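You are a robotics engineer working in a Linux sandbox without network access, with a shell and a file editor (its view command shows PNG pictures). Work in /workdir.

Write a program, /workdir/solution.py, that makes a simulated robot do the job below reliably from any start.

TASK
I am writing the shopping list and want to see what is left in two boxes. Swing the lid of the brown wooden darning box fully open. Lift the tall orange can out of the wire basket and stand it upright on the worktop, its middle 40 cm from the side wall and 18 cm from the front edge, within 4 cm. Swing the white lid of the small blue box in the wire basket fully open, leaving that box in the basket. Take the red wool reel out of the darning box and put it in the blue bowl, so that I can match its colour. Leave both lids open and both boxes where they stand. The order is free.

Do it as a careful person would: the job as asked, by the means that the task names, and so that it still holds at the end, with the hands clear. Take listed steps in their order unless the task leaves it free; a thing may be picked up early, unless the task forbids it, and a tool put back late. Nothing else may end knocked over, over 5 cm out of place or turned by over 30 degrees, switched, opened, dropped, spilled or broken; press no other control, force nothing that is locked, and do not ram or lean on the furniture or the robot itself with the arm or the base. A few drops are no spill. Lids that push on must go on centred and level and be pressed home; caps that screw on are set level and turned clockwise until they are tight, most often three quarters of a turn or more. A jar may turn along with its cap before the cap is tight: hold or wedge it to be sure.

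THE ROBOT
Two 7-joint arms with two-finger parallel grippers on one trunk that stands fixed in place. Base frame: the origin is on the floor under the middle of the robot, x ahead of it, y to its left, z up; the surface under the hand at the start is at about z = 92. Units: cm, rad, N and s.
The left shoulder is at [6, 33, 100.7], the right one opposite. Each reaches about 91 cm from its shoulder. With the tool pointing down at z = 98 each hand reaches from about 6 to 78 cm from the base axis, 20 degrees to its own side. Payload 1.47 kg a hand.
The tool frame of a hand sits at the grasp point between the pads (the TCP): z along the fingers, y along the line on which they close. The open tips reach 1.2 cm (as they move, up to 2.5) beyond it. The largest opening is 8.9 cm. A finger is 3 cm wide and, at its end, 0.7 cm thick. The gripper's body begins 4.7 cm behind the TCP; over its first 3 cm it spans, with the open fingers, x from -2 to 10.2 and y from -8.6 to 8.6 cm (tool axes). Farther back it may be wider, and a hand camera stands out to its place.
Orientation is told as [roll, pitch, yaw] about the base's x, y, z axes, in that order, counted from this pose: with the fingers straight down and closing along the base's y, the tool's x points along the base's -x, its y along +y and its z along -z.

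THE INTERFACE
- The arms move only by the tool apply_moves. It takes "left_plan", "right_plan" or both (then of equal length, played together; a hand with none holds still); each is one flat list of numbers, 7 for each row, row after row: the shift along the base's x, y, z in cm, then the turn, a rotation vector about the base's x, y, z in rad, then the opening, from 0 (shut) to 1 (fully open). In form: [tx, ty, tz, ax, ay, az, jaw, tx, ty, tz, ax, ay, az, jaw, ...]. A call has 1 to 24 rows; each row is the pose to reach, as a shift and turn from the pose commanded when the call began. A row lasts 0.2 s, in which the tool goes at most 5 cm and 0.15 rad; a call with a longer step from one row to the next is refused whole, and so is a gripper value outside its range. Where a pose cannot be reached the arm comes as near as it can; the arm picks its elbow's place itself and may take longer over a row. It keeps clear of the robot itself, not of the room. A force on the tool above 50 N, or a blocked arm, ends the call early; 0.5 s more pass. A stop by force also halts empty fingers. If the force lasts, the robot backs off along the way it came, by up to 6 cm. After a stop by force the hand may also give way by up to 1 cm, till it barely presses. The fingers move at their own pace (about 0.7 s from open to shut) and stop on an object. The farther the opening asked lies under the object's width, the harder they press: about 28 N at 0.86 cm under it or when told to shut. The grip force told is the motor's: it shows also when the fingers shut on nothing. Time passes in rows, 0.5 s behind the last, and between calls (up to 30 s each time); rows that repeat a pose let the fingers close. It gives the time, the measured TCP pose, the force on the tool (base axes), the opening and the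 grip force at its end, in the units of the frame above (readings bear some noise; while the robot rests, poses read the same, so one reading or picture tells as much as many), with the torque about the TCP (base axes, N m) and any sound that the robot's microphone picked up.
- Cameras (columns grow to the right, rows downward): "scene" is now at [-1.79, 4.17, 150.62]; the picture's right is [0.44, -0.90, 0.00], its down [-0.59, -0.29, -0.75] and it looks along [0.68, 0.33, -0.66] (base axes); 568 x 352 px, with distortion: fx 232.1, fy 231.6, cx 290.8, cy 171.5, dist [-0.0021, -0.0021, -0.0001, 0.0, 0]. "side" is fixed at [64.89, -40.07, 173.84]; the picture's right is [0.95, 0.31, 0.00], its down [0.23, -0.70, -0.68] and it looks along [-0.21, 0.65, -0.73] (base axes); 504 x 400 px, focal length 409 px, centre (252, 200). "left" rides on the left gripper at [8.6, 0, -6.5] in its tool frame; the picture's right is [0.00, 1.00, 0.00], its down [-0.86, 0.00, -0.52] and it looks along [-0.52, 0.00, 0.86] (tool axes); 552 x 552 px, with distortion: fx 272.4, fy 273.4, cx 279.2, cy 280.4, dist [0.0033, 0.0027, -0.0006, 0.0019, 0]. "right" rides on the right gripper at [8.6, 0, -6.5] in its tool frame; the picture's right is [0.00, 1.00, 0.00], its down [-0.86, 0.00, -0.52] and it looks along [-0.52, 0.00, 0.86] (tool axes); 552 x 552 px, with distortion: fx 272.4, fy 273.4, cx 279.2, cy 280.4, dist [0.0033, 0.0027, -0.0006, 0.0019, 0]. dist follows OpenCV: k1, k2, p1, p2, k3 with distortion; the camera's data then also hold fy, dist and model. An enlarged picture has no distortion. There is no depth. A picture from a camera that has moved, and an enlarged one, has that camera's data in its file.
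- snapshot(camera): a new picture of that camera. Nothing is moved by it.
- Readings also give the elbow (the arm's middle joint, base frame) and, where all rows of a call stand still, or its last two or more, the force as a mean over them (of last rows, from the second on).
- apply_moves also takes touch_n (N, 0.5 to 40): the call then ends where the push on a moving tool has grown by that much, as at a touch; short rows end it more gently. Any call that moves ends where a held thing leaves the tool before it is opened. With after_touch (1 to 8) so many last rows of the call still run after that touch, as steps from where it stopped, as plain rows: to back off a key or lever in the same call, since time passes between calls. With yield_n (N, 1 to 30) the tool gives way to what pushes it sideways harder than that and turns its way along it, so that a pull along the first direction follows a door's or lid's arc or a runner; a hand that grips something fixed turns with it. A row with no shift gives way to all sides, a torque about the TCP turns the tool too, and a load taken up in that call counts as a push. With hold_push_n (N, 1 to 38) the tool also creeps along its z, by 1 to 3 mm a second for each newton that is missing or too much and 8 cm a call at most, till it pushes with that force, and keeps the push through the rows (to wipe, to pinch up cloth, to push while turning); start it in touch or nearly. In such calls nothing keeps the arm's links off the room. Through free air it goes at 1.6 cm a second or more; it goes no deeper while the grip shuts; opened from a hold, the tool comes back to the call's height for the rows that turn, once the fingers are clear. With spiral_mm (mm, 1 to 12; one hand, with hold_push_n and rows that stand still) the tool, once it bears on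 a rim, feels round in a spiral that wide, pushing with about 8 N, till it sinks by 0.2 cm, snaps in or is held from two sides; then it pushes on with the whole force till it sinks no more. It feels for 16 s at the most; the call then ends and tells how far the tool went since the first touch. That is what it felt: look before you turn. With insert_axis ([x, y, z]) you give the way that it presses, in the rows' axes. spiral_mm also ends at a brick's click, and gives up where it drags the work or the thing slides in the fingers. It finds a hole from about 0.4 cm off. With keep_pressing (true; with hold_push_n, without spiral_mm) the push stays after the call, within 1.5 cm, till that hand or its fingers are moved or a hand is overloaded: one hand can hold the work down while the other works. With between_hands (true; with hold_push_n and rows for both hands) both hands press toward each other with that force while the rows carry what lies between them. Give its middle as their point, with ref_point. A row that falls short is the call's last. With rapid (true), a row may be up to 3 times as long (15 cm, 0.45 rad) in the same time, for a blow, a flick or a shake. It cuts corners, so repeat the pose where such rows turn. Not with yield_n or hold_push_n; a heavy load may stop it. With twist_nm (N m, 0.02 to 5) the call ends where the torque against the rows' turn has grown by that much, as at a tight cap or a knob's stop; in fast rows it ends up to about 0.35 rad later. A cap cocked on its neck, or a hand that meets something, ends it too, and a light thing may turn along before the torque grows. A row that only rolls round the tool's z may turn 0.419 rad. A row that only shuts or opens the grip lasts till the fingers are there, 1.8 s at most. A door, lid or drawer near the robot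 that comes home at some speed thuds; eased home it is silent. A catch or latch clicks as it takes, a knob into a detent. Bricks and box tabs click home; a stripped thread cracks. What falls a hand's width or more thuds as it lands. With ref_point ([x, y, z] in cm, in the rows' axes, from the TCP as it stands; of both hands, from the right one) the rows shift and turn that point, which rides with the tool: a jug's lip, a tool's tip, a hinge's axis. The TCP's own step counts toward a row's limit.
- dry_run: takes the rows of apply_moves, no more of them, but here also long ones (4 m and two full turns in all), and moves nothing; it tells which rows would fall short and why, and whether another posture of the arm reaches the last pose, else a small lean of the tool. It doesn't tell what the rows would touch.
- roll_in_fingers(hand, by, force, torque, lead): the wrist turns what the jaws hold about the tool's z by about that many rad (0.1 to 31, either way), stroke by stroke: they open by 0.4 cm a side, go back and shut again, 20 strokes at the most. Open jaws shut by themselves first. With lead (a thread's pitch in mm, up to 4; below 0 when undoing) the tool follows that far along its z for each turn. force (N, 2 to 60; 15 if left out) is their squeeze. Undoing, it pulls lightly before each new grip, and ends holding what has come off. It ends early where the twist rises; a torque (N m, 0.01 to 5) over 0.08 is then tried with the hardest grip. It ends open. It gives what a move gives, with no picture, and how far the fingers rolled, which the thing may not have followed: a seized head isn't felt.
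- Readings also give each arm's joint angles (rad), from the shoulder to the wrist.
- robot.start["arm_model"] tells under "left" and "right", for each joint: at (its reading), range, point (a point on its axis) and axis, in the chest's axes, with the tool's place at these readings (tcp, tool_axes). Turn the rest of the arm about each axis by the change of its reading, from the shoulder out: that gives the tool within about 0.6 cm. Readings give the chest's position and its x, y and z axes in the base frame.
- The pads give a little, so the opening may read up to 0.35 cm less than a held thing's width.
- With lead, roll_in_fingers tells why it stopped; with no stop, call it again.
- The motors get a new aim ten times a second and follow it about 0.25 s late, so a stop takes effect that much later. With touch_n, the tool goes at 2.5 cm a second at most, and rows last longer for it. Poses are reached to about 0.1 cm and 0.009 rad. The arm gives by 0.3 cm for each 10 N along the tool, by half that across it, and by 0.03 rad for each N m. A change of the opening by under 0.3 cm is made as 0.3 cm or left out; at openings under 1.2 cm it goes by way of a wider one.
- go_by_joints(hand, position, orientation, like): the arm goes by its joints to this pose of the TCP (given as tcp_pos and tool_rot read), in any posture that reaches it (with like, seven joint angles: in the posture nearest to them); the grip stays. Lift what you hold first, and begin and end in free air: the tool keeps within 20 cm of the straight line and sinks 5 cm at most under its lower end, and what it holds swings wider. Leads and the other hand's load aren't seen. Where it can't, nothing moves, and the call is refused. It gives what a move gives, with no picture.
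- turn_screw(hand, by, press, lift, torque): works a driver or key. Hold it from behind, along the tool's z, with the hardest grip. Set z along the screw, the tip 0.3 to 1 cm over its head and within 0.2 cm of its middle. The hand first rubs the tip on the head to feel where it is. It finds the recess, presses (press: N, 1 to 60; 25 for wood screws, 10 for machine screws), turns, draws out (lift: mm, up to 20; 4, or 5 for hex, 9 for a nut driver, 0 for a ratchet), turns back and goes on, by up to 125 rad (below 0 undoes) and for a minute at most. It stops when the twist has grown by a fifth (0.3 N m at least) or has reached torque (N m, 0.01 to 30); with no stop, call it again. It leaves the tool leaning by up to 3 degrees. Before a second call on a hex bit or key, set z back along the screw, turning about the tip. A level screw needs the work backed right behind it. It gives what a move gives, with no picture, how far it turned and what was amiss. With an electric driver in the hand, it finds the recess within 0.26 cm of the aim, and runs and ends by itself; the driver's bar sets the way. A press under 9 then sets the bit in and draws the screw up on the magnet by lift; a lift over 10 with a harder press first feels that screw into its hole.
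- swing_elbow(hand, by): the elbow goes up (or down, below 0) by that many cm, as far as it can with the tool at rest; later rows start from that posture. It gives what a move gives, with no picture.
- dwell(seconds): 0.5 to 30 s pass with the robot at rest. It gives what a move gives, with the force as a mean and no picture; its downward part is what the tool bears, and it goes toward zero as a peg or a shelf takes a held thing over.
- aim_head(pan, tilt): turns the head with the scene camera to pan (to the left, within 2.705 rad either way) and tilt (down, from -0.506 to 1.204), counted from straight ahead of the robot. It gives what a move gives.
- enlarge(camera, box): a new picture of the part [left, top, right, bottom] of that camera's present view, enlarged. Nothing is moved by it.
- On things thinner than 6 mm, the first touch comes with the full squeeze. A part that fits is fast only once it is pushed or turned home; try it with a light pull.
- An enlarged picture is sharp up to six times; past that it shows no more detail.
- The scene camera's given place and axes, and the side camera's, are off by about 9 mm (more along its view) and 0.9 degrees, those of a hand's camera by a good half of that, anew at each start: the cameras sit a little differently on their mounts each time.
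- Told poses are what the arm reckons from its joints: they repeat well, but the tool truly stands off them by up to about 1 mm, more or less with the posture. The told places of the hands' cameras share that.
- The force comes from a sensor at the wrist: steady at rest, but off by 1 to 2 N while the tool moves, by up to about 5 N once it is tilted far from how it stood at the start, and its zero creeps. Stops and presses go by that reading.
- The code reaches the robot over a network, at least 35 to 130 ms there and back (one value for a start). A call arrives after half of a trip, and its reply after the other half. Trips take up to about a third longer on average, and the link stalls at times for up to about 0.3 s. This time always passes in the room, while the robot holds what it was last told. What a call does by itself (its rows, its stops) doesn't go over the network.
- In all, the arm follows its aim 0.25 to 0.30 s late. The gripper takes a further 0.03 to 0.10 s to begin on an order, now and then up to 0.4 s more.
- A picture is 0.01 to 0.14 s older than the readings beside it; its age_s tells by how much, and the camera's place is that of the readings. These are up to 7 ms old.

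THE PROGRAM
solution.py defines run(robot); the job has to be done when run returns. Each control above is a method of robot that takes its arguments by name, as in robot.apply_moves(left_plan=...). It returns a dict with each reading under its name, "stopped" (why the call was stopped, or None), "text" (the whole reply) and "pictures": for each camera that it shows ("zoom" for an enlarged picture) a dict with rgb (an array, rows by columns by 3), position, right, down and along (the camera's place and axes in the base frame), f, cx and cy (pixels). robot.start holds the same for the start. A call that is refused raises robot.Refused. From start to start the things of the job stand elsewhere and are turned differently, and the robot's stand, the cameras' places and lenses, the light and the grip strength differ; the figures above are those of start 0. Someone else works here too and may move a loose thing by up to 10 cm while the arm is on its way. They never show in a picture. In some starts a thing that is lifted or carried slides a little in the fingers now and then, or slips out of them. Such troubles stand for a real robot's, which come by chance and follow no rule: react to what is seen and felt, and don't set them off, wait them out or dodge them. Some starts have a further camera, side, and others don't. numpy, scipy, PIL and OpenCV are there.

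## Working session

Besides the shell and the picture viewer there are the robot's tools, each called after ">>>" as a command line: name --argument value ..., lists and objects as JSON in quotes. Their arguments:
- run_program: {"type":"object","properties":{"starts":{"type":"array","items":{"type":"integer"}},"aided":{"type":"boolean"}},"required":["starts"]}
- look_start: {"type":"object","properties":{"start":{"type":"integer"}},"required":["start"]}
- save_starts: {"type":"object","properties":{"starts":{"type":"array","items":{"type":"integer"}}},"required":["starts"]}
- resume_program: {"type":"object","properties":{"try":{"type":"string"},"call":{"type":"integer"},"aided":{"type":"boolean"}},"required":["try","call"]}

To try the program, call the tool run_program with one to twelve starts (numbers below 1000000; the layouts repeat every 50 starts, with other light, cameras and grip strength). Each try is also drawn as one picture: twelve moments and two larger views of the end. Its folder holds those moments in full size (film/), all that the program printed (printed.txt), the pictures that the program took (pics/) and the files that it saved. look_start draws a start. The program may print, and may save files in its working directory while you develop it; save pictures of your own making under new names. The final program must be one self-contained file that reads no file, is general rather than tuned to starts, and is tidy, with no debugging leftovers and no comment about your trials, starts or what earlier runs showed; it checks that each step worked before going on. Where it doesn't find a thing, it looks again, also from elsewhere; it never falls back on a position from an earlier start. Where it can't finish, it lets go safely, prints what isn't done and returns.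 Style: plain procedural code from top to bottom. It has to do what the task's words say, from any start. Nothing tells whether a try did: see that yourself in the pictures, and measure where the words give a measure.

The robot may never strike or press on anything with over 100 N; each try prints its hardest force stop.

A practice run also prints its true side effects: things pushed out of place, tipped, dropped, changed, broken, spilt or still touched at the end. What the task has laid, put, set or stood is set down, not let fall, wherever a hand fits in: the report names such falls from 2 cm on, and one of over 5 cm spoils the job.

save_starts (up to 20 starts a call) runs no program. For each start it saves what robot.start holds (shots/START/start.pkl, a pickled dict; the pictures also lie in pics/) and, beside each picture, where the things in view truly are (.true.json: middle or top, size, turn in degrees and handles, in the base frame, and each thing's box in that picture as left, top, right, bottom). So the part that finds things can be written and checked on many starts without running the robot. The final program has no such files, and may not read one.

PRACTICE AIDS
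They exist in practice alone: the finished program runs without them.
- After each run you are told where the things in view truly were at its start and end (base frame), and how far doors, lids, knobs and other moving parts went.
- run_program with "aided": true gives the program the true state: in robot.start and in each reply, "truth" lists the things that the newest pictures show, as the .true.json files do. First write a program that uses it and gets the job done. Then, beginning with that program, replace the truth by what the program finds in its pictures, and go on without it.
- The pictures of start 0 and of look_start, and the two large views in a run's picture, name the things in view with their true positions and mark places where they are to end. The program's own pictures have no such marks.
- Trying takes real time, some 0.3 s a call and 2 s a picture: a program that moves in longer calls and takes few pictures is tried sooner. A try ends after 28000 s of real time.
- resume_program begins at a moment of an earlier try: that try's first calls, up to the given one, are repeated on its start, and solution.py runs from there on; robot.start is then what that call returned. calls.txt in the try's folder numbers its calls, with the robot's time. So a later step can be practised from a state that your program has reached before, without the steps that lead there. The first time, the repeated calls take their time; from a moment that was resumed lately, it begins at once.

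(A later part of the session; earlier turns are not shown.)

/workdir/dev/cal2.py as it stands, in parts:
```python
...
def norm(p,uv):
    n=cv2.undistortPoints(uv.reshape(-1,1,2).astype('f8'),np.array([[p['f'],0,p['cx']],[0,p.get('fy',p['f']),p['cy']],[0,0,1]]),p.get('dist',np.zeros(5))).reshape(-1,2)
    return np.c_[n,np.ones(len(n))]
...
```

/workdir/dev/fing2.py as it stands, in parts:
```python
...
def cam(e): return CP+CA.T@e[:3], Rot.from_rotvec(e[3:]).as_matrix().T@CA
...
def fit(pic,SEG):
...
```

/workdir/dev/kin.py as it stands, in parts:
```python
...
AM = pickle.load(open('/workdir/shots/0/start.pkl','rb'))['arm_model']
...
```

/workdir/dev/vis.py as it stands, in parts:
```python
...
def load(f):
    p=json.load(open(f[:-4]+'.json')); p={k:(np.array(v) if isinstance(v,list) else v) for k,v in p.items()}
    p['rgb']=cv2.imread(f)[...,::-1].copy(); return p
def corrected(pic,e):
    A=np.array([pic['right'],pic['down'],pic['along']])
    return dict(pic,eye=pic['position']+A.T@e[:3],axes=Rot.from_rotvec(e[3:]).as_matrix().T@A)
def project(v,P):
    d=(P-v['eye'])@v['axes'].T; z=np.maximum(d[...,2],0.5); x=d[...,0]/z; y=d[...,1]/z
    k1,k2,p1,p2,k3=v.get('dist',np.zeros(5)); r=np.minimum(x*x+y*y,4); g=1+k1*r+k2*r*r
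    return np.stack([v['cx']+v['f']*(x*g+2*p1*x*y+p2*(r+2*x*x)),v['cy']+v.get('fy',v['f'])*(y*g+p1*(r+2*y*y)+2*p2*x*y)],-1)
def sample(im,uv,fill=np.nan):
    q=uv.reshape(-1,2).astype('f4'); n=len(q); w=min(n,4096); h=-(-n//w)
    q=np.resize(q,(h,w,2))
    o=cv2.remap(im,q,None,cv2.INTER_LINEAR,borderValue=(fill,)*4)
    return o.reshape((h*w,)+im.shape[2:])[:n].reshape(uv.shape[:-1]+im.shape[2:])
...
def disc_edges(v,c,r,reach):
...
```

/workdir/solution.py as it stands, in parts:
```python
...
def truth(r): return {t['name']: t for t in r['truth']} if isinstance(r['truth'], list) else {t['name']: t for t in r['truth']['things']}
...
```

View /workdir/dev/m.png

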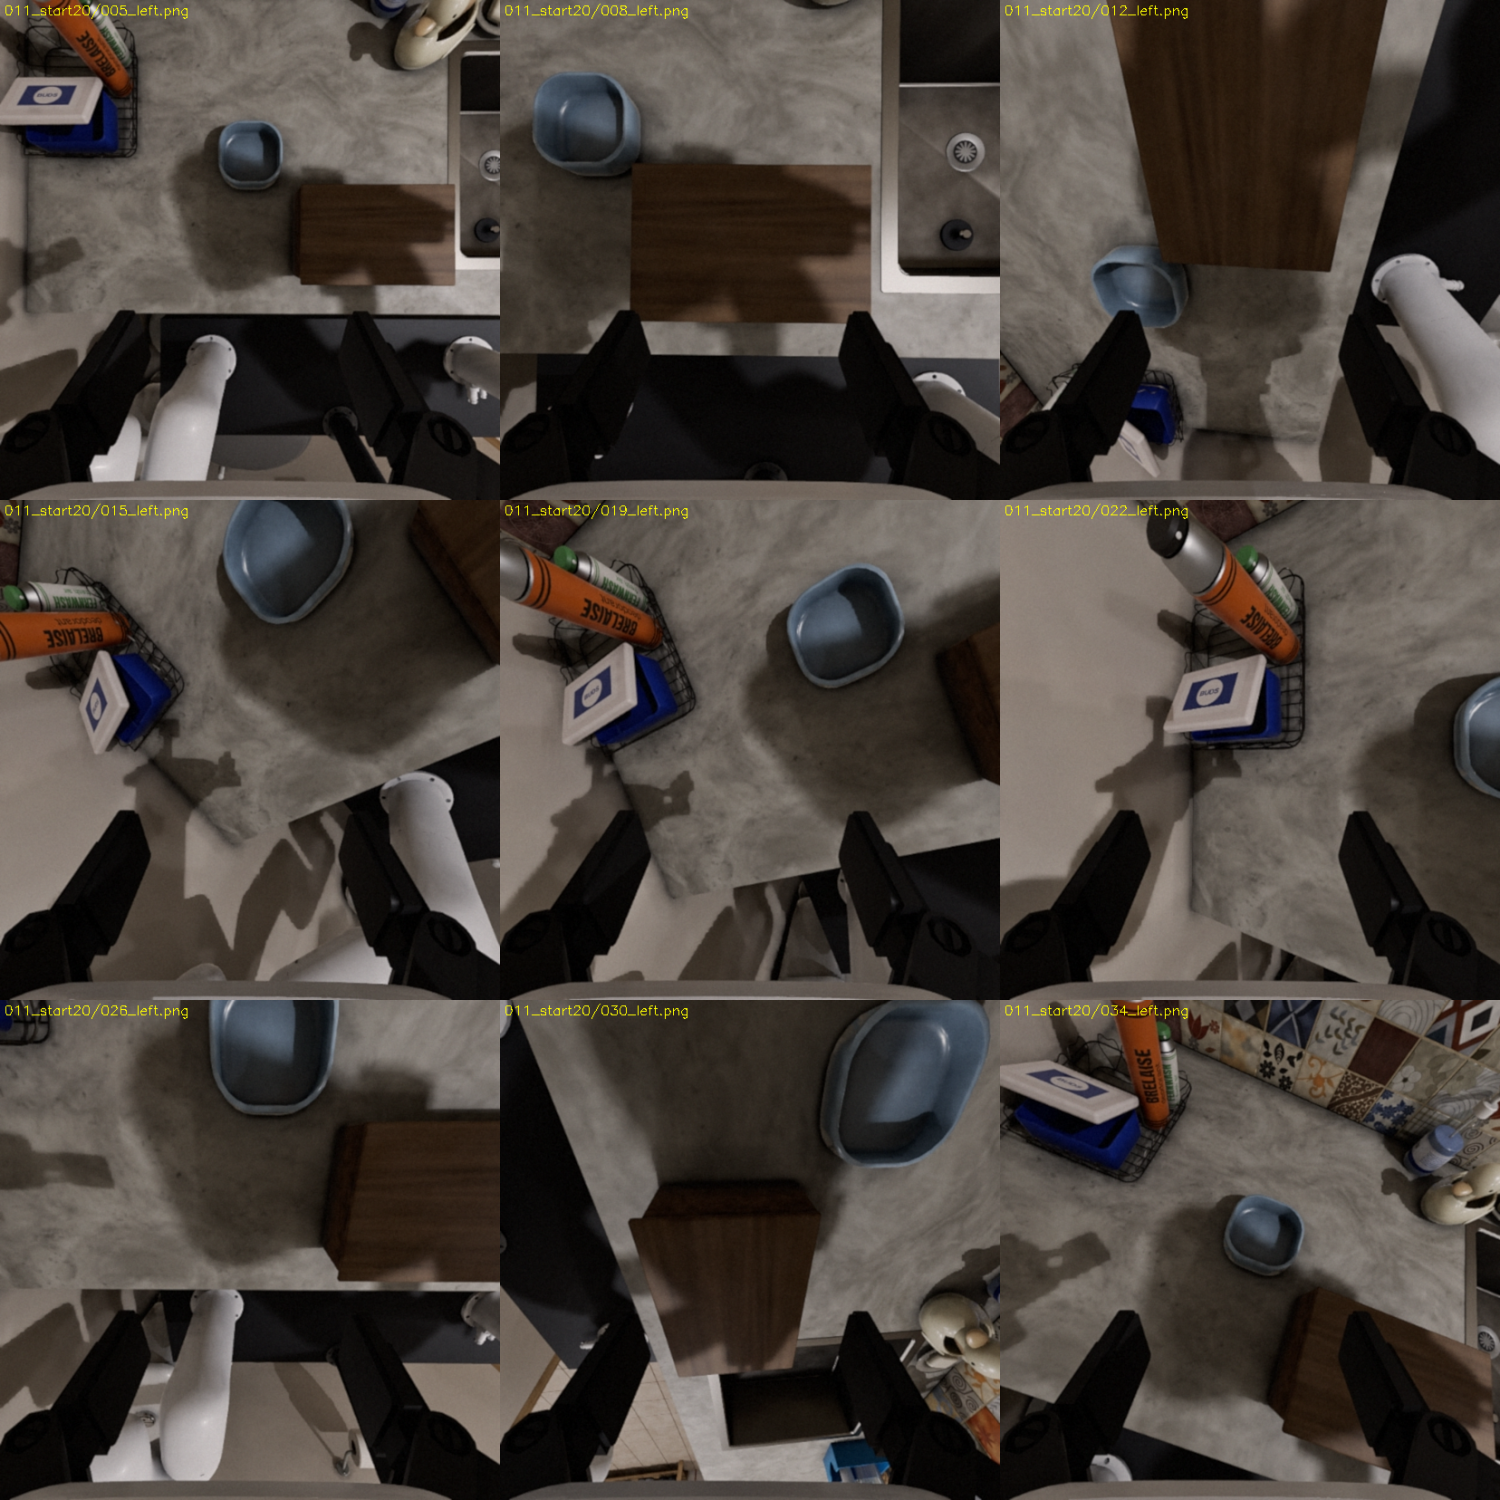

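```bash
cd /workdir; python3 - <<'E'
import cv2,numpy as np
fs=['runs/010_start20/pics/%s.png'%n for n in ('010_left','011_zoom','014_left','015_zoom','017_left','018_zoom')]
im=[(255*(cv2.imread(f)/255.)**0.5).astype('u1') for f in fs]
cv2.imwrite('dev/m.png',np.vstack([np.hstack(im[0::2]),np.hstack(im[1::2])]))
E
python3 -c "
import json
t=json.load(open('runs/010_start20/truth.json'))
for x in t: print(x)
"; cat runs/010_start20/solution.py | sed -n '/^def run/,$p'
```

```text
{'name': 'darning box lid', 'centre': [46.2, 2.9, 106.8], 'handles': [[48.2, 2.9, 114.2]], 'moves': 'turns', 'axis': [0.0, 1.0, 0.0], 'pivot': [44.0, 3.0, 99.2], 'now': 104.9, 'shut_open': [0.0, 105.0]}
{'name': 'deodorant can', 'centre': [63.9, 47.1, 102.5], 'size': [4.5, 4.5, 20.3], 'yaw': -40.0, 'tilt': 0, 'foot_top_z': [92.4, 112.7]}
{'name': 'corner worktop', 'top': [45.0, 15.0, 92.0], 'size': [50.0, 40.0], 'yaw': -90.0}
{'name': 'cotton bud box lid', 'centre': [56.4, 53.9, 99.9], 'handles': [[52.0, 53.8, 101.8]], 'moves': 'turns', 'axis': [-0.02, 1.0, 0.0], 'pivot': [60.4, 54.0, 97.4], 'now': 24.3, 'shut_open': [0.0, 110.0]}
{'name': 'darning wool reel', 'centre': [33.0, -5.4, 93.3], 'size': [4.8, 4.6, 1.6], 'yaw': 147.0, 'tilt': 0, 'foot_top_z': [92.5, 94.1]}
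{'name': 'wool bowl', 'top': [50.3, 23.0, 92.5], 'size': [9.6, 9.6], 'yaw': -90.0}
{'name': 'darning box', 'centre': [36.5, 3.0, 95.5], 'size': [24.0, 15.0, 7.0], 'yaw': -90.0, 'tilt': 0, 'foot_top_z': [92.0, 99.0]}
{'name': 'darning wool reel', 'centre': [33.4, 5.6, 93.3], 'size': [4.8, 4.6, 1.6], 'yaw': 58.0, 'tilt': 0, 'foot_top_z': [92.5, 94.1]}
{'name': 'darning wool reel', 'centre': [33.3, 0.2, 93.3], 'size': [4.8, 4.6, 1.6], 'yaw': -19.0, 'tilt': 0, 'foot_top_z': [92.5, 94.1]}
{'name': 'darning wool reel', 'centre': [39.7, 5.5, 93.3], 'size': [4.8, 4.6, 1.6], 'yaw': -122.0, 'tilt': 0, 'foot_top_z': [92.5, 94.1]}
{'name': 'darning wool reel', 'centre': [39.7, 0.4, 93.3], 'size': [4.8, 4.6, 1.6], 'yaw': -14.0, 'tilt': 0, 'foot_top_z': [92.5, 94.1]}
{'name': 'darning wool reel', 'centre': [33.2, 11.4, 93.3], 'size': [4.8, 4.6, 1.6], 'yaw': -123.0, 'tilt': 0, 'foot_top_z': [92.5, 94.1]}
{'name': 'darning wool reel', 'centre': [39.7, 11.3, 93.3], 'size': [4.8, 4.6, 1.6], 'yaw': -41.0, 'tilt': 0, 'foot_top_z': [92.5, 94.1]}
{'name': 'darning wool reel', 'centre': [39.6, -5.5, 93.3], 'size': [4.8, 4.6, 1.6], 'yaw': -140.0, 'tilt': 0, 'foot_top_z': [92.5, 94.1]}
{'name': 'wool bowl', 'centre': [50.3, 23.0, 94.0], 'size': [11.0, 11.0, 4.0], 'yaw': -90.0, 'tilt': 0, 'foot_top_z': [92.0, 96.0]}
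{'name': 'china duck', 'centre': [72.0, -8.9, 98.5], 'size': [18.3, 8.9, 13.0], 'yaw': -50.0, 'tilt': 0, 'foot_top_z': [92.0, 104.9]}
def run(robot):
    note(robot.start)
    T = truth(robot.start)
    move(robot, 'right', [((32, -25, 128), R0)], 1.0)
    H = np.array(T['darning box lid']['pivot']) + [0, 3, 0]
    back = np.array([1.0, 0, 0]); w = 3.6; jaw = w / 8.9
    phi = np.radians(50)
    p, R = fork_pose(H, back, 0, phi, 15.15, -1.8, w)
    az = np.arctan2(33 - p[1], p[0] - 6)
    joints_to(robot, 'left', p + [-2, 0, 14], R, [az, -0.3, 0, 2.3, -0.8, 0.7, -0.3])
    r = move(robot, 'left', [(p + [-2, 0, 0], R)], jaw); say('pre', r); print(p + [-2, 0, 0], r['left_tool_rot'], rpy_of(R))
    r = move(robot, 'left', [(p, R)], jaw, step=1.0); say('at', r, 'darning box', 'darning box lid')
    pts = []
    for t in [3, 6, 10, 14, 20, 30, 40, 50, 60, 70, 80, 90, 100, 107]:
        th = np.radians(t); ph = np.radians(50 + 8 * t / 105)
        rad = np.interp(t, [0, 10, 25, 105], [15.15, 15.15, 14.2, 12.8])
        rel = ph - th
        n = -0.2 - max(0, np.tan(rel)) * (15.8 - rad)
        pts.append(fork_pose(H, back, th, ph, rad, n, w))
    r = move(robot, 'left', pts, jaw, step=1.5); say('open', r, 'darning box', 'darning box lid')
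    p, R = pose('left')
    r = move(robot, 'left', [(p + [-1, 0, 5], R), (p + [-10, 0, 5], R)], 0.7, step=3.0); say('out', r, 'darning box', 'darning box lid')
    c = np.array(T['darning box']['centre']); c[2] = 93.3
    Rv = aim((0.2, 0, -1), (0, -1, 0))
    r = move(robot, 'left', [(c + [-2, 2, 14], Rv)], 1.0); say('viewB', r)
    zoom_at(robot, snap(robot), c, 13)
    Rv = aim((0.52, 0, -0.86), (1, 0, 0))
    r = move(robot, 'left', [(c + [-4, 0, 16], Rv)], 1.0); say('view', r)
    zoom_at(robot, snap(robot), c, 13)
    Rv = aim((0.1, -0.1, -1), (0.3, 1, 0))
    r = move(robot, 'left', [(c + [-1, 0, 13], Rv)], 1.0); say('viewA', r)
    pic = snap(robot)
    zoom_at(robot, pic, c, 13)
    r = zoom_at(robot, pic, c + [0, -7, 0], 7)
    b = np.array(truth(r)['darning box']['centre'])
    print([(np.round(np.array(t['centre']) - b, 1)[:2].tolist(), t['yaw']) for t in r['truth'] if 'reel' in t['name']])
    json.dump(r['truth'], open('truth.json', 'w'))
```

View /workdir/dev/m.png

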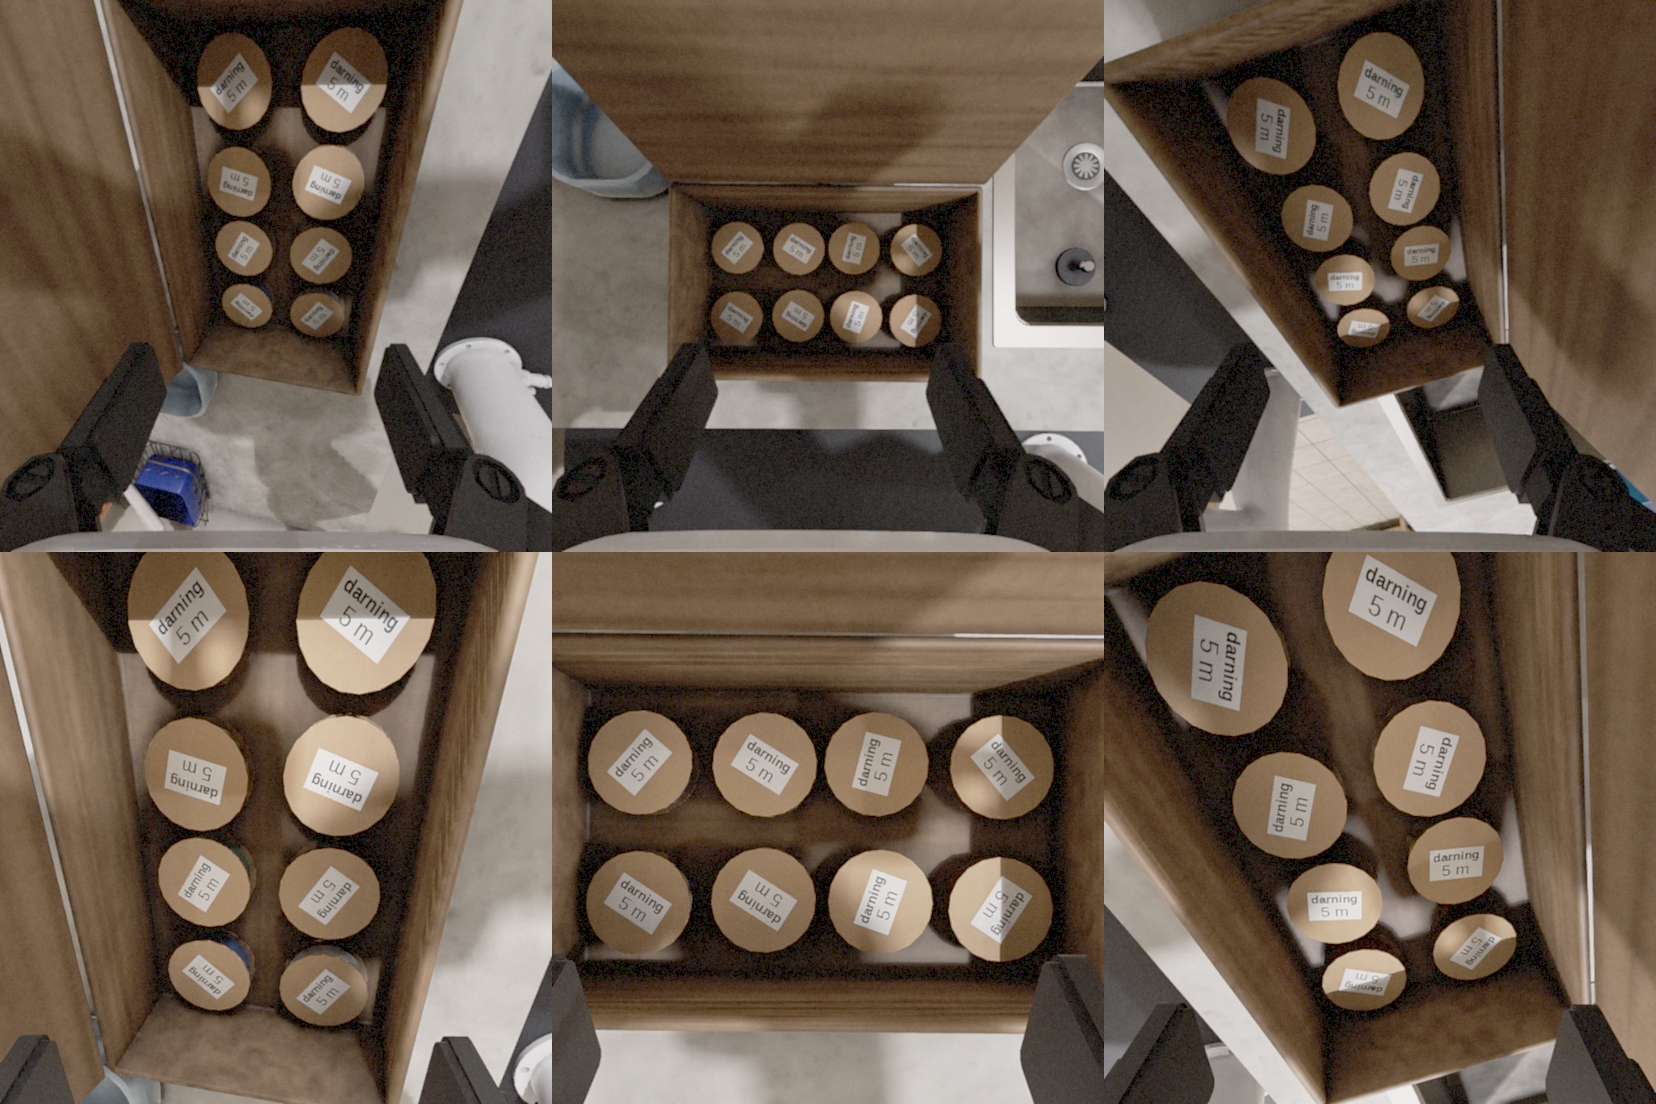

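```bash
cd /workdir; cat dev/grip.py; ls runs/00[5-9]_start0/pics | head -80; cat runs/008_start0/calls.txt | tail -8
```

```text
import pickle,numpy as np,cv2
ims=[]
for i in range(5):
    z,tp,tR,op=pickle.load(open(f'runs/007_start0/g_{i}.pkl','rb'))
    im=z['rgb']; 
    lat=1 if i>=2 else 0
    # resample onto tool plane
    s=24; U=np.arange(-12*s,12*s)/s; V=np.arange(-22*s,4*s)/s
    uu,vv=np.meshgrid(U,V)
    P=tp+uu[...,None]*tR[:,lat]+vv[...,None]*tR[:,2]-z['position']
    d=P@z['along']; mx=z['cx']+z['f']*(P@z['right'])/d; my=z['cy']+z['f']*(P@z['down'])/d
    o=cv2.remap(im,mx.astype('f4'),my.astype('f4'),cv2.INTER_CUBIC)
    o=(255*(o/255.)**0.6).astype('u1')
    for k in range(-12,13,2): cv2.line(o,((k+12)*s,0),((k+12)*s,o.shape[0]),(255,0,0) if k==0 else (0,200,0),1); cv2.putText(o,str(k),((k+12)*s+2,12),0,0.4,(255,255,0))
    for k in range(-22,5,2): cv2.line(o,(0,(k+22)*s),(o.shape[1],(k+22)*s),(255,0,0) if k==0 else (0,200,0),1); cv2.putText(o,str(k),(2,(k+22)*s-2),0,0.4,(255,255,0))
    ims.append(o); print(op)
ims.append(ims[0]*0)
cv2.imwrite('dev/m.png',np.vstack([np.hstack(ims[:3]),np.hstack(ims[3:])])[...,::-1])
runs/005_start0/pics:
000_left.json
000_left.png
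000_right.json
000_right.png
000_scene.json
000_scene.png
000_side.json
000_side.png
002_left.json
002_left.png
003_zoom.json
003_zoom.png
006_left.json
006_left.png
008_left.json
008_left.png
009_side.json
009_side.png
010_scene.json
010_scene.png
013_right.json
013_right.png
014_side.json
014_side.png

runs/006_start0/pics:
000_left.json
000_left.png
000_right.json
000_right.png
000_scene.json
000_scene.png
000_side.json
000_side.png
003_scene.json
003_scene.png

runs/007_start0/pics:
000_left.json
000_left.png
000_right.json
000_right.png
000_scene.json
000_scene.png
000_side.json
000_side.png
004_left.json
004_left.png
006_left.json
006_left.png
007_zoom.json
007_zoom.png
009_left.json
009_left.png
010_zoom.json
010_zoom.png
013_left.json
013_left.png
014_zoom.json
014_zoom.png
016_left.json
016_left.png
017_zoom.json
017_zoom.png
019_left.json
019_left.png
020_zoom.json
020_zoom.png
024_right.json
024_right.png
025_zoom.json
025_zoom.png

runs/008_start0/pics:
000_left.json
000_left.png
000_right.json
000_right.png
000_scene.json
19 19.7 s snapshot
20 19.8 s snapshot
21 20.6 s apply_moves
22 22.8 s apply_moves
23 26.1 s apply_moves
24 26.1 s snapshot
25 26.2 s enlarge
26 26.2 s snapshot
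```

```bash
cd /workdir; python3 dev/grip.py
```

```text
8.88
0.0
0.0
4.4
8.88
```

View /workdir/dev/m.png

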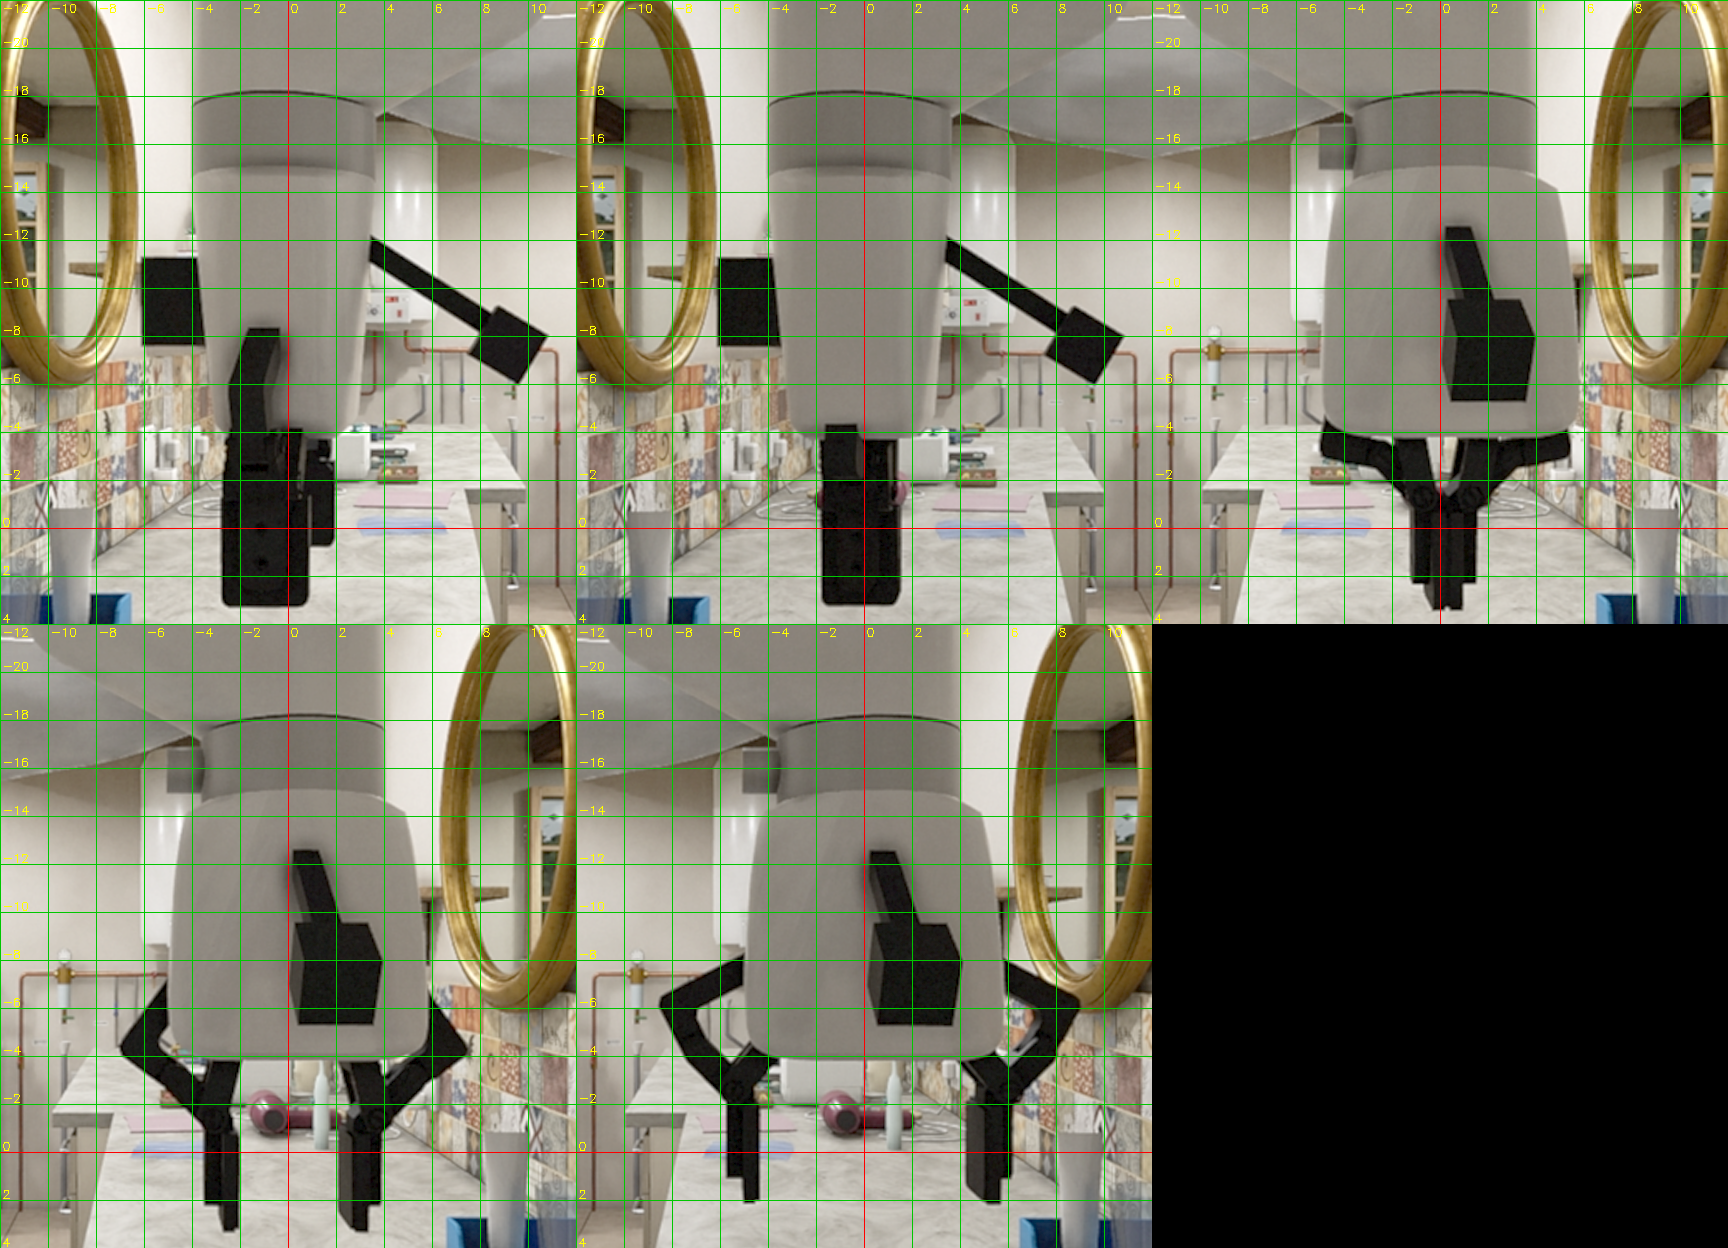

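```bash
cd /workdir/dev; cat > clear.py <<'E'
import numpy as np, itertools
from scipy.spatial.transform import Rotation as Rot
np.set_printoptions(precision=2, suppress=True, linewidth=150)
REELS=np.array([(-3.2,-2.8),(-3.1,2.6),(-3.3,8.4),(3.1,-8.5),(3.2,-2.7),(3.2,2.5),(3.2,8.3)])
PROF=np.array([(0,0),(0.7,0),(0.7,1),(1.35,1.01),(1.35,4.2),(2.35,5),(2.9,5.5),(3.5,6),(4.9,7.2),(4.9,8)])
def cloud(w):
    d=np.r_[0,0.5,1,1.01,1.5,2,np.arange(4.2,8,0.1)]
    o=np.interp(d,PROF[1:,1],PROF[1:,0]); o=np.r_[0,o]; d=np.r_[0,d]
    return np.array([(x,s*(w/2+a),-b) for s in(-1,1) for x in (-1.5,-.75,0,.75,1.5) for a,b in zip(o,d)])
def clear(c,psi,al,be,w,dx,bite,others=REELS):
    y=np.array([np.cos(psi),np.sin(psi),0]); z=np.array([0,0,-1.]); R=np.column_stack([np.cross(y,z),y,z])@Rot.from_euler('xy',[al,be]).as_matrix()
    hi=abs(R[2,1])*w/2+abs(R[2,0])*abs(dx)
    tip=np.r_[c,94.1-bite-hi]+R[:,0]*dx
    P=tip+cloud(w)@R.T
    wall=np.minimum(7-np.abs(P[:,0]),11.5-np.abs(P[:,1])); wall=np.maximum(wall,P[:,2]-99)
    n=np.linalg.norm(P[:,None,:2]-others,axis=2).min(1)-2.39; n=np.maximum(n,P[:,2]-94.1)
    return wall.min(),n.min(),P[:,2].min()-92.5
if __name__=='__main__':
  for c in [(-3.5,-8.4),(-1.8,-8.4),(-1.8,-7.8),(-1.6,-7.4),(-1.2,-7.0),(-0.8,-6.6),(0,-5.6)]:
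    c=np.array(c); O=REELS.copy()
    d=O-c; n=np.linalg.norm(d,axis=1); O+=d/n[:,None]*np.clip(4.78-n,0,None)[:,None]
    best=[]
    for psi,al,be,dx in itertools.product(np.radians(np.arange(-10,100,5)),np.radians([-12,-8,-4,0,4,8,12]),np.radians([-10,0,10]),(-.5,0,.5)):
        k=clear(c,psi,al,be,5.4,dx,0.6,O); best.append((min(k[0],k[1],k[2]+0.2),np.degrees([psi,al,be]),dx,np.array(k)))
    best.sort(key=lambda b:-b[0]); print(c,best[0],best[3][1:],sep=' ')
E
python3 clear.py
```

```text
[-3.5 -8.4] (np.float64(-0.2515069752459764), array([ 0., 12.,  0.]), -0.5, array([-0.25, -0.05, -0.27])) (array([-5., 12.,  0.]), 0.5, array([-0.32, -0.08, -0.27]))
[-1.8 -8.4] (np.float64(-0.15829647407897696), array([40., 12.,  0.]), 0.5, array([-0.12, -0.16, -0.27])) (array([ 40.,   8., -10.]), 0.5, array([-0.29, -0.21, -0.27]))
[-1.8 -7.8] (np.float64(0.044617153967271506), array([40.,  8.,  0.]), 0.5, array([0.04, 0.3 , 0.15])) (array([35.,  4.,  0.]), 0.5, array([-0.03, -0.  ,  0.57]))
[-1.6 -7.4] (np.float64(0.10346936559863879), array([ 45.,   8., -10.]), 0, array([ 0.12,  0.12, -0.1 ])) (array([40.,  4.,  0.]), 0.5, array([0.08, 0.2 , 0.57]))
[-1.2 -7. ] (np.float64(0.09999999999999432), array([40.,  0.,  0.]), 0.5, array([0.1 , 0.34, 1.  ])) (array([ 50.,   0., -10.]), 0, array([0.02, 0.26, 0.74]))
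[-0.8 -6.6] (np.float64(-0.1810053596547081), array([ 45.,   0., -10.]), -0.5, array([ 0.22, -0.18,  0.74])) (array([45.,  0.,  0.]), 0.5, array([ 0.15, -0.2 ,  1.  ]))
[ 0.  -5.6] (np.float64(-0.33952773349959386), array([ 80.,   0., -10.]), 0, array([ 0.21, -0.34,  0.74])) (array([ 90.,   0., -10.]), -0.5, array([-0.05, -0.34,  0.74]))
```

```bash
cd /workdir/dev; cat > chk1.py <<'E'
from vis import *
import fing2
SEG=np.load('seg.npy')
sc=np.array([1,1,1,57.3,57.3,57.3])
def fitdisc(v,c):
    c=c.copy(); r=2.39
    for reach in (0.6,0.3,0.2):
        P,g=disc_edges(v,c,r,reach); w=np.clip(g/np.percentile(g,70),0,1)
        o=least_squares(lambda x:w*(np.linalg.norm(P[:,:2]-x[:2],axis=1)-x[2]),np.r_[c[:2],r],loss='cauchy',f_scale=0.03).x
        c[:2]=o[:2]; r=o[2]
    return c,r
for s in (20,30,46,7,19,26):
    T=json.load(open(f'../runs/010_start{s}/truth.json')); R=np.array([t['centre'] for t in T if 'reel' in t['name']]); R[:,2]=94.1
    fs=sorted(glob.glob(f'../runs/010_start{s}/pics/0*_left.png'))
    pics=[load(f) for f in fs]
    E=np.array([fing2.fit(p,SEG)[0] for p in pics]); print(s,'e0',E[0]*sc,'e',np.median(E[1:],0)*sc)
    e=np.median(E[1:],0)
    for p in pics[1:]:
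        out=[]
        for b in (np.zeros(6),np.array([.12,0,-.23,-.1,0,-.15])/sc):
            v=corrected(p,e+b); o=[fitdisc(v,c) for c in R]
            d=np.array([a[0] for a in o])-R
            out+=[np.median(d,0)[:2],np.round(np.median([a[1] for a in o]),3),d.std(0)[:2],'|']
        print('   ',*out)
E
python3 chk1.py
```

```text
20 e0 [ 0.286 -0.029  0.038  0.571  0.184 -0.075] e [ 0.315 -0.035  0.041  0.442  0.062  0.005]
    [-0.043  0.109] 2.361 [0.065 0.103] | [-0.163  0.068] 2.385 [0.036 0.051] |
    [-0.098  0.178] 2.363 [0.059 0.102] | [-0.152  0.042] 2.384 [0.031 0.054] |
    [-0.137  0.067] 2.353 [0.062 0.117] | [-0.051  0.006] 2.382 [0.028 0.047] |
30 e0 [ 0.176  0.059 -0.128  0.087 -0.204  0.143] e [ 0.133  0.056 -0.117  0.001 -0.017  0.099]
    [-0.012  0.042] 2.383 [0.058 0.097] | [-0.125  0.001] 2.407 [0.045 0.054] |
    [-0.006  0.067] 2.408 [0.053 0.084] | [-0.028 -0.069] 2.43 [0.037 0.053] |
    [-0.08  0.11] 2.389 [0.061 0.102] | [0.022 0.08 ] 2.42 [0.04  0.048] |
46 e0 [ 0.442 -0.048  0.066  0.177  0.206  0.525] e [ 0.434 -0.066  0.042  0.086  0.224  0.497]
    [0.101 0.03 ] 2.359 [0.058 0.073] | [-0.017  0.012] 2.382 [0.033 0.024] |
    [0.029 0.04 ] 2.366 [0.057 0.063] | [-0.025 -0.075] 2.388 [0.034 0.029] |
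    [-0.062  0.054] 2.357 [0.057 0.081] | [0.019 0.012] 2.385 [0.032 0.026] |
7 e0 [ 0.101  0.103  0.303 -0.022 -0.255  0.128] e [ 0.064  0.113  0.261 -0.012 -0.146  0.015]
    [-0.057 -0.09 ] 2.367 [0.065 0.127] | [-0.164 -0.124] 2.392 [0.044 0.066] |
    [-0.055 -0.035] 2.399 [0.042 0.082] | [-0.094 -0.164] 2.42 [0.027 0.025] |
    [-0.161  0.019] 2.38 [0.052 0.113] | [-0.048 -0.022] 2.41 [0.032 0.033] |
19 e0 [-0.13  -0.122 -0.426 -0.08  -0.003  0.514] e [-0.182 -0.13  -0.415 -0.087  0.097  0.379]
    [0.006 0.043] 2.358 [0.069 0.088] | [-0.09  0.02] 2.382 [0.039 0.036] |
    [-0.016  0.165] 2.364 [0.057 0.064] | [-0.055  0.042] 2.386 [0.03  0.028] |
    [-0.176  0.097] 2.356 [0.064 0.093] | [-0.061  0.053] 2.385 [0.031 0.029] |
26 e0 [ 0.026 -0.043  0.388  0.191 -0.13   0.327] e [-0.028 -0.038  0.389  0.226  0.029  0.148]
    [0.086 0.231] 2.369 [0.059 0.058] | [-0.037  0.204] 2.392 [0.03  0.014] |
    [-0.05   0.244] 2.366 [0.059 0.06 ] | [-0.097  0.112] 2.388 [0.032 0.014] |
    [-0.103  0.103] 2.356 [0.072 0.086] | [-0.018  0.054] 2.386 [0.037 0.019] |
```

```bash
cd /workdir/dev; cat > tpl.py <<'E'
from vis import *
import fing2
SEG=np.load('seg.npy'); sc=np.array([1,1,1,57.3,57.3,57.3]); b=np.array([.12,0,-.23,-.1,0,-.1])/sc
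c0,A0=fing2.cam(np.zeros(6)); c1,A1=fing2.cam(b)
N=c1+(SEG-c0)@A0.T@A1
np.save('seg2.npy',N); print(np.round(N,2).reshape(-1,6))
E
python3 tpl.py; cat > ortho.py <<'E'
from vis import *
import fing2
SEG=np.load('seg2.npy')
ims=[]
for s in (46,19):
    T=json.load(open(f'../runs/010_start{s}/truth.json')); B=np.array([t['centre'] for t in T if t['name']=='darning box'][0])
    pics=[load(f) for f in sorted(glob.glob(f'../runs/010_start{s}/pics/0*_left.png'))]
    e=np.median([fing2.fit(p,SEG)[0] for p in pics],0)
    v=corrected(pics[2],e); k=32
    X,Y=np.meshgrid(np.arange(9*k,-9*k,-1)/k,np.arange(13.5*k,-13.5*k,-1)/k,indexing='ij')
    o=sample(v['rgb'].astype('f4'),project(v,np.stack([B[0]+X,B[1]+Y,0*X+99],-1)),0)
    o=(255*(o/255)**0.45).astype('u1').copy()
    for a in (-7.5,-7,7,7.5):
        for y in range(0,o.shape[1],60): cv2.line(o,(y,int((9-a)*k)),(y+10,int((9-a)*k)),(0,255,0))
    for a in (-12,-11.5,11.5,12):
        for y in range(0,o.shape[0],60): cv2.line(o,(int((13.5-a)*k),y),(int((13.5-a)*k),y+10),(0,255,0))
    ims.append(o)
cv2.imwrite('m.png',np.hstack(ims)[...,::-1])
E
python3 ortho.py
```

```text
[[ 1.54 -5.14 -0.13  1.55 -5.13  0.67]
 [ 1.51 -5.05  1.07  1.51 -4.73  1.07]
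 [ 0.97 -4.4   1.08 -0.84 -4.43  1.11]
 [-1.37 -4.38  0.5  -1.41 -4.39 -2.2 ]
 [ 0.68 -5.88 -2.16  0.7  -5.86 -0.56]
 [ 1.59  5.17  0.61  1.58  5.16 -0.19]
 [ 1.54  4.75  1.01  1.54  5.07  1.01]
 [-0.82  4.46  1.04  0.99  4.44  1.02]
 [-1.37  4.43 -2.25 -1.34  4.42  0.45]
 [ 1.04  5.67 -0.7   1.04  5.69 -2.29]]
```

View /workdir/dev/m.png

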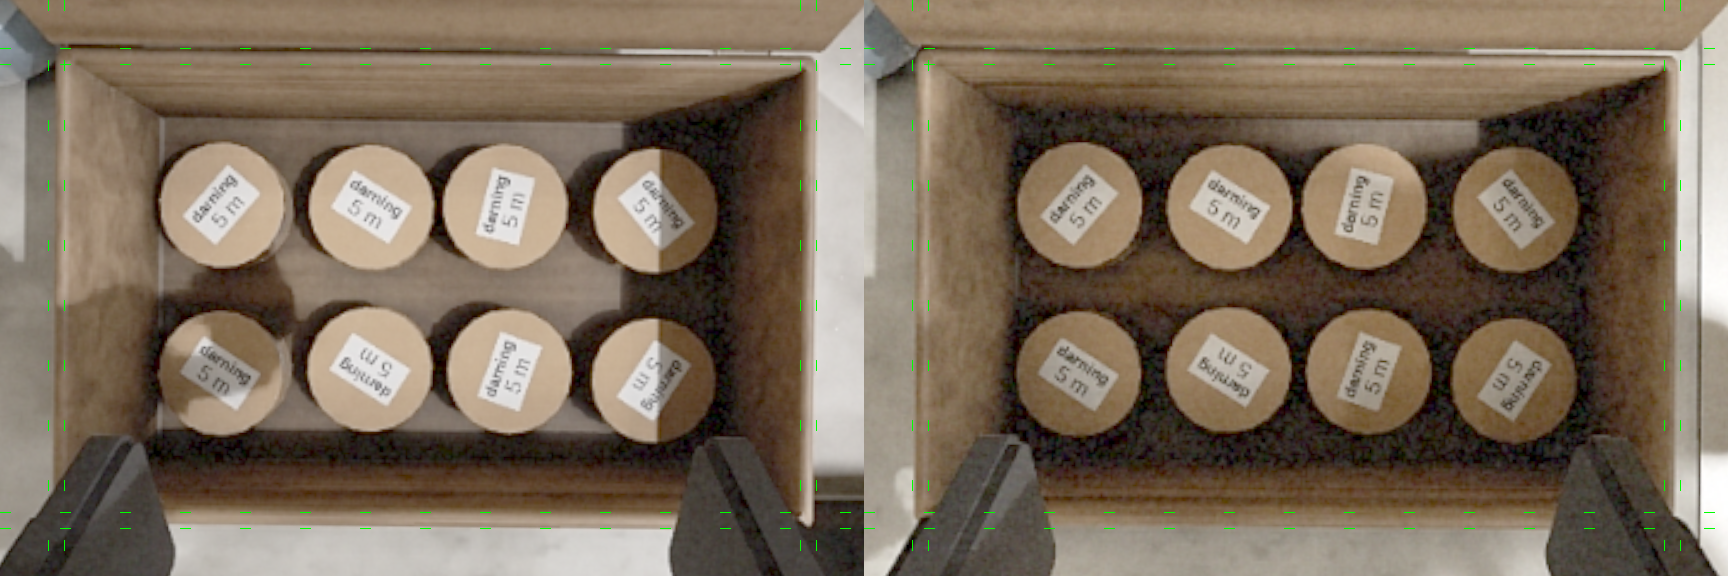

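```bash
cd /workdir/dev; cat > lay.py <<'E'
import json,glob,pickle,numpy as np
L=[]
for s in range(50):
    T={}
    for f in glob.glob(f'/workdir/shots/{s}/**/*.true.json',recursive=True):
        j=json.load(open(f)); j=j if isinstance(j,list) else j['things']
        for t in j: T.setdefault(t['name']+('' if 'top' not in t else '_top'),t)
    d=pickle.load(open(f'/workdir/shots/{s}/start.pkl','rb'))
    L.append(dict(B=np.array(T['darning box']['centre'])*[1,1,0],G=(np.array(T['corner worktop_top']['top'])+[-5,10,0])*[1,1,0],q=np.array(d['left_joint angles']),qr=np.array(d['right_joint angles'])))
pickle.dump(L,open('/workdir/dev/lay.pkl','wb'))
import kin
print(kin.AM['left']['range'])
print([(s,*l['B'][:2].tolist(),*np.round(l['G']-l['B'],1)[:2].tolist()) for s,l in enumerate(L)])
print({tuple(np.round(l['q'],1).tolist()) for l in L})
E
python3 lay.py
```

```text
Traceback (most recent call last):
  File "/workdir/dev/lay.py", line 9, in <module>
    L.append(dict(B=np.array(T['darning box']['centre'])*[1,1,0],G=(np.array(T['corner worktop_top']['top'])+[-5,10,0])*[1,1,0],q=np.array(d['left_joint angles']),qr=np.array(d['right_joint angles'])))
                                                                             ~^^^^^^^^^^^^^^^^^^^^^^
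KeyError: 'corner worktop_top'
```

```bash
cd /workdir/dev; ls ../shots/3 ../shots/3/* ; cat summ.py | head -30; grep -L "corner worktop" ../shots/*/pics/*side.true.json | wc -l
```

```text
../shots/3/start.pkl

../shots/3:
pics
start.pkl

../shots/3/pics:
000_left.json
000_left.png
000_left.true.json
000_right.json
000_right.png
000_right.true.json
000_scene.json
000_scene.png
000_scene.true.json
000_side.json
000_side.png
000_side.true.json
import json,glob,pickle,sys,numpy as np
for s in range(50):
    d=pickle.load(open(f'shots/{s}/start.pkl','rb'))
    T={}
    for f in glob.glob(f'shots/{s}/pics/*.true.json'):
        for t in json.load(open(f))['things']: T[t['name']]=t
    b=np.array(T['darning box']['centre'])
    r=lambda p:np.round(np.array(p)-b,1)[:2].tolist()
    bw=T['wool bowl']
    print(s, 'side' if 'side' in d['pictures'] else '    ', b[:2],T['darning box']['yaw'],'can',r(T['deodorant can']['centre']) if 'deodorant can' in T else None,'cb',r(T['cotton bud box lid']['pivot']) if 'cotton bud box lid' in T else None,T.get('cotton bud box lid',{}).get('now'),'bowl',r(bw.get('top') or bw.get('centre')), d['left_tool_rot'],d['right_tool_rot'],d['pictures']['left']['f'],d['pictures']['scene']['f'])
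    if s in (1,2): print(bw, T.get('deodorant can button'))
3
```

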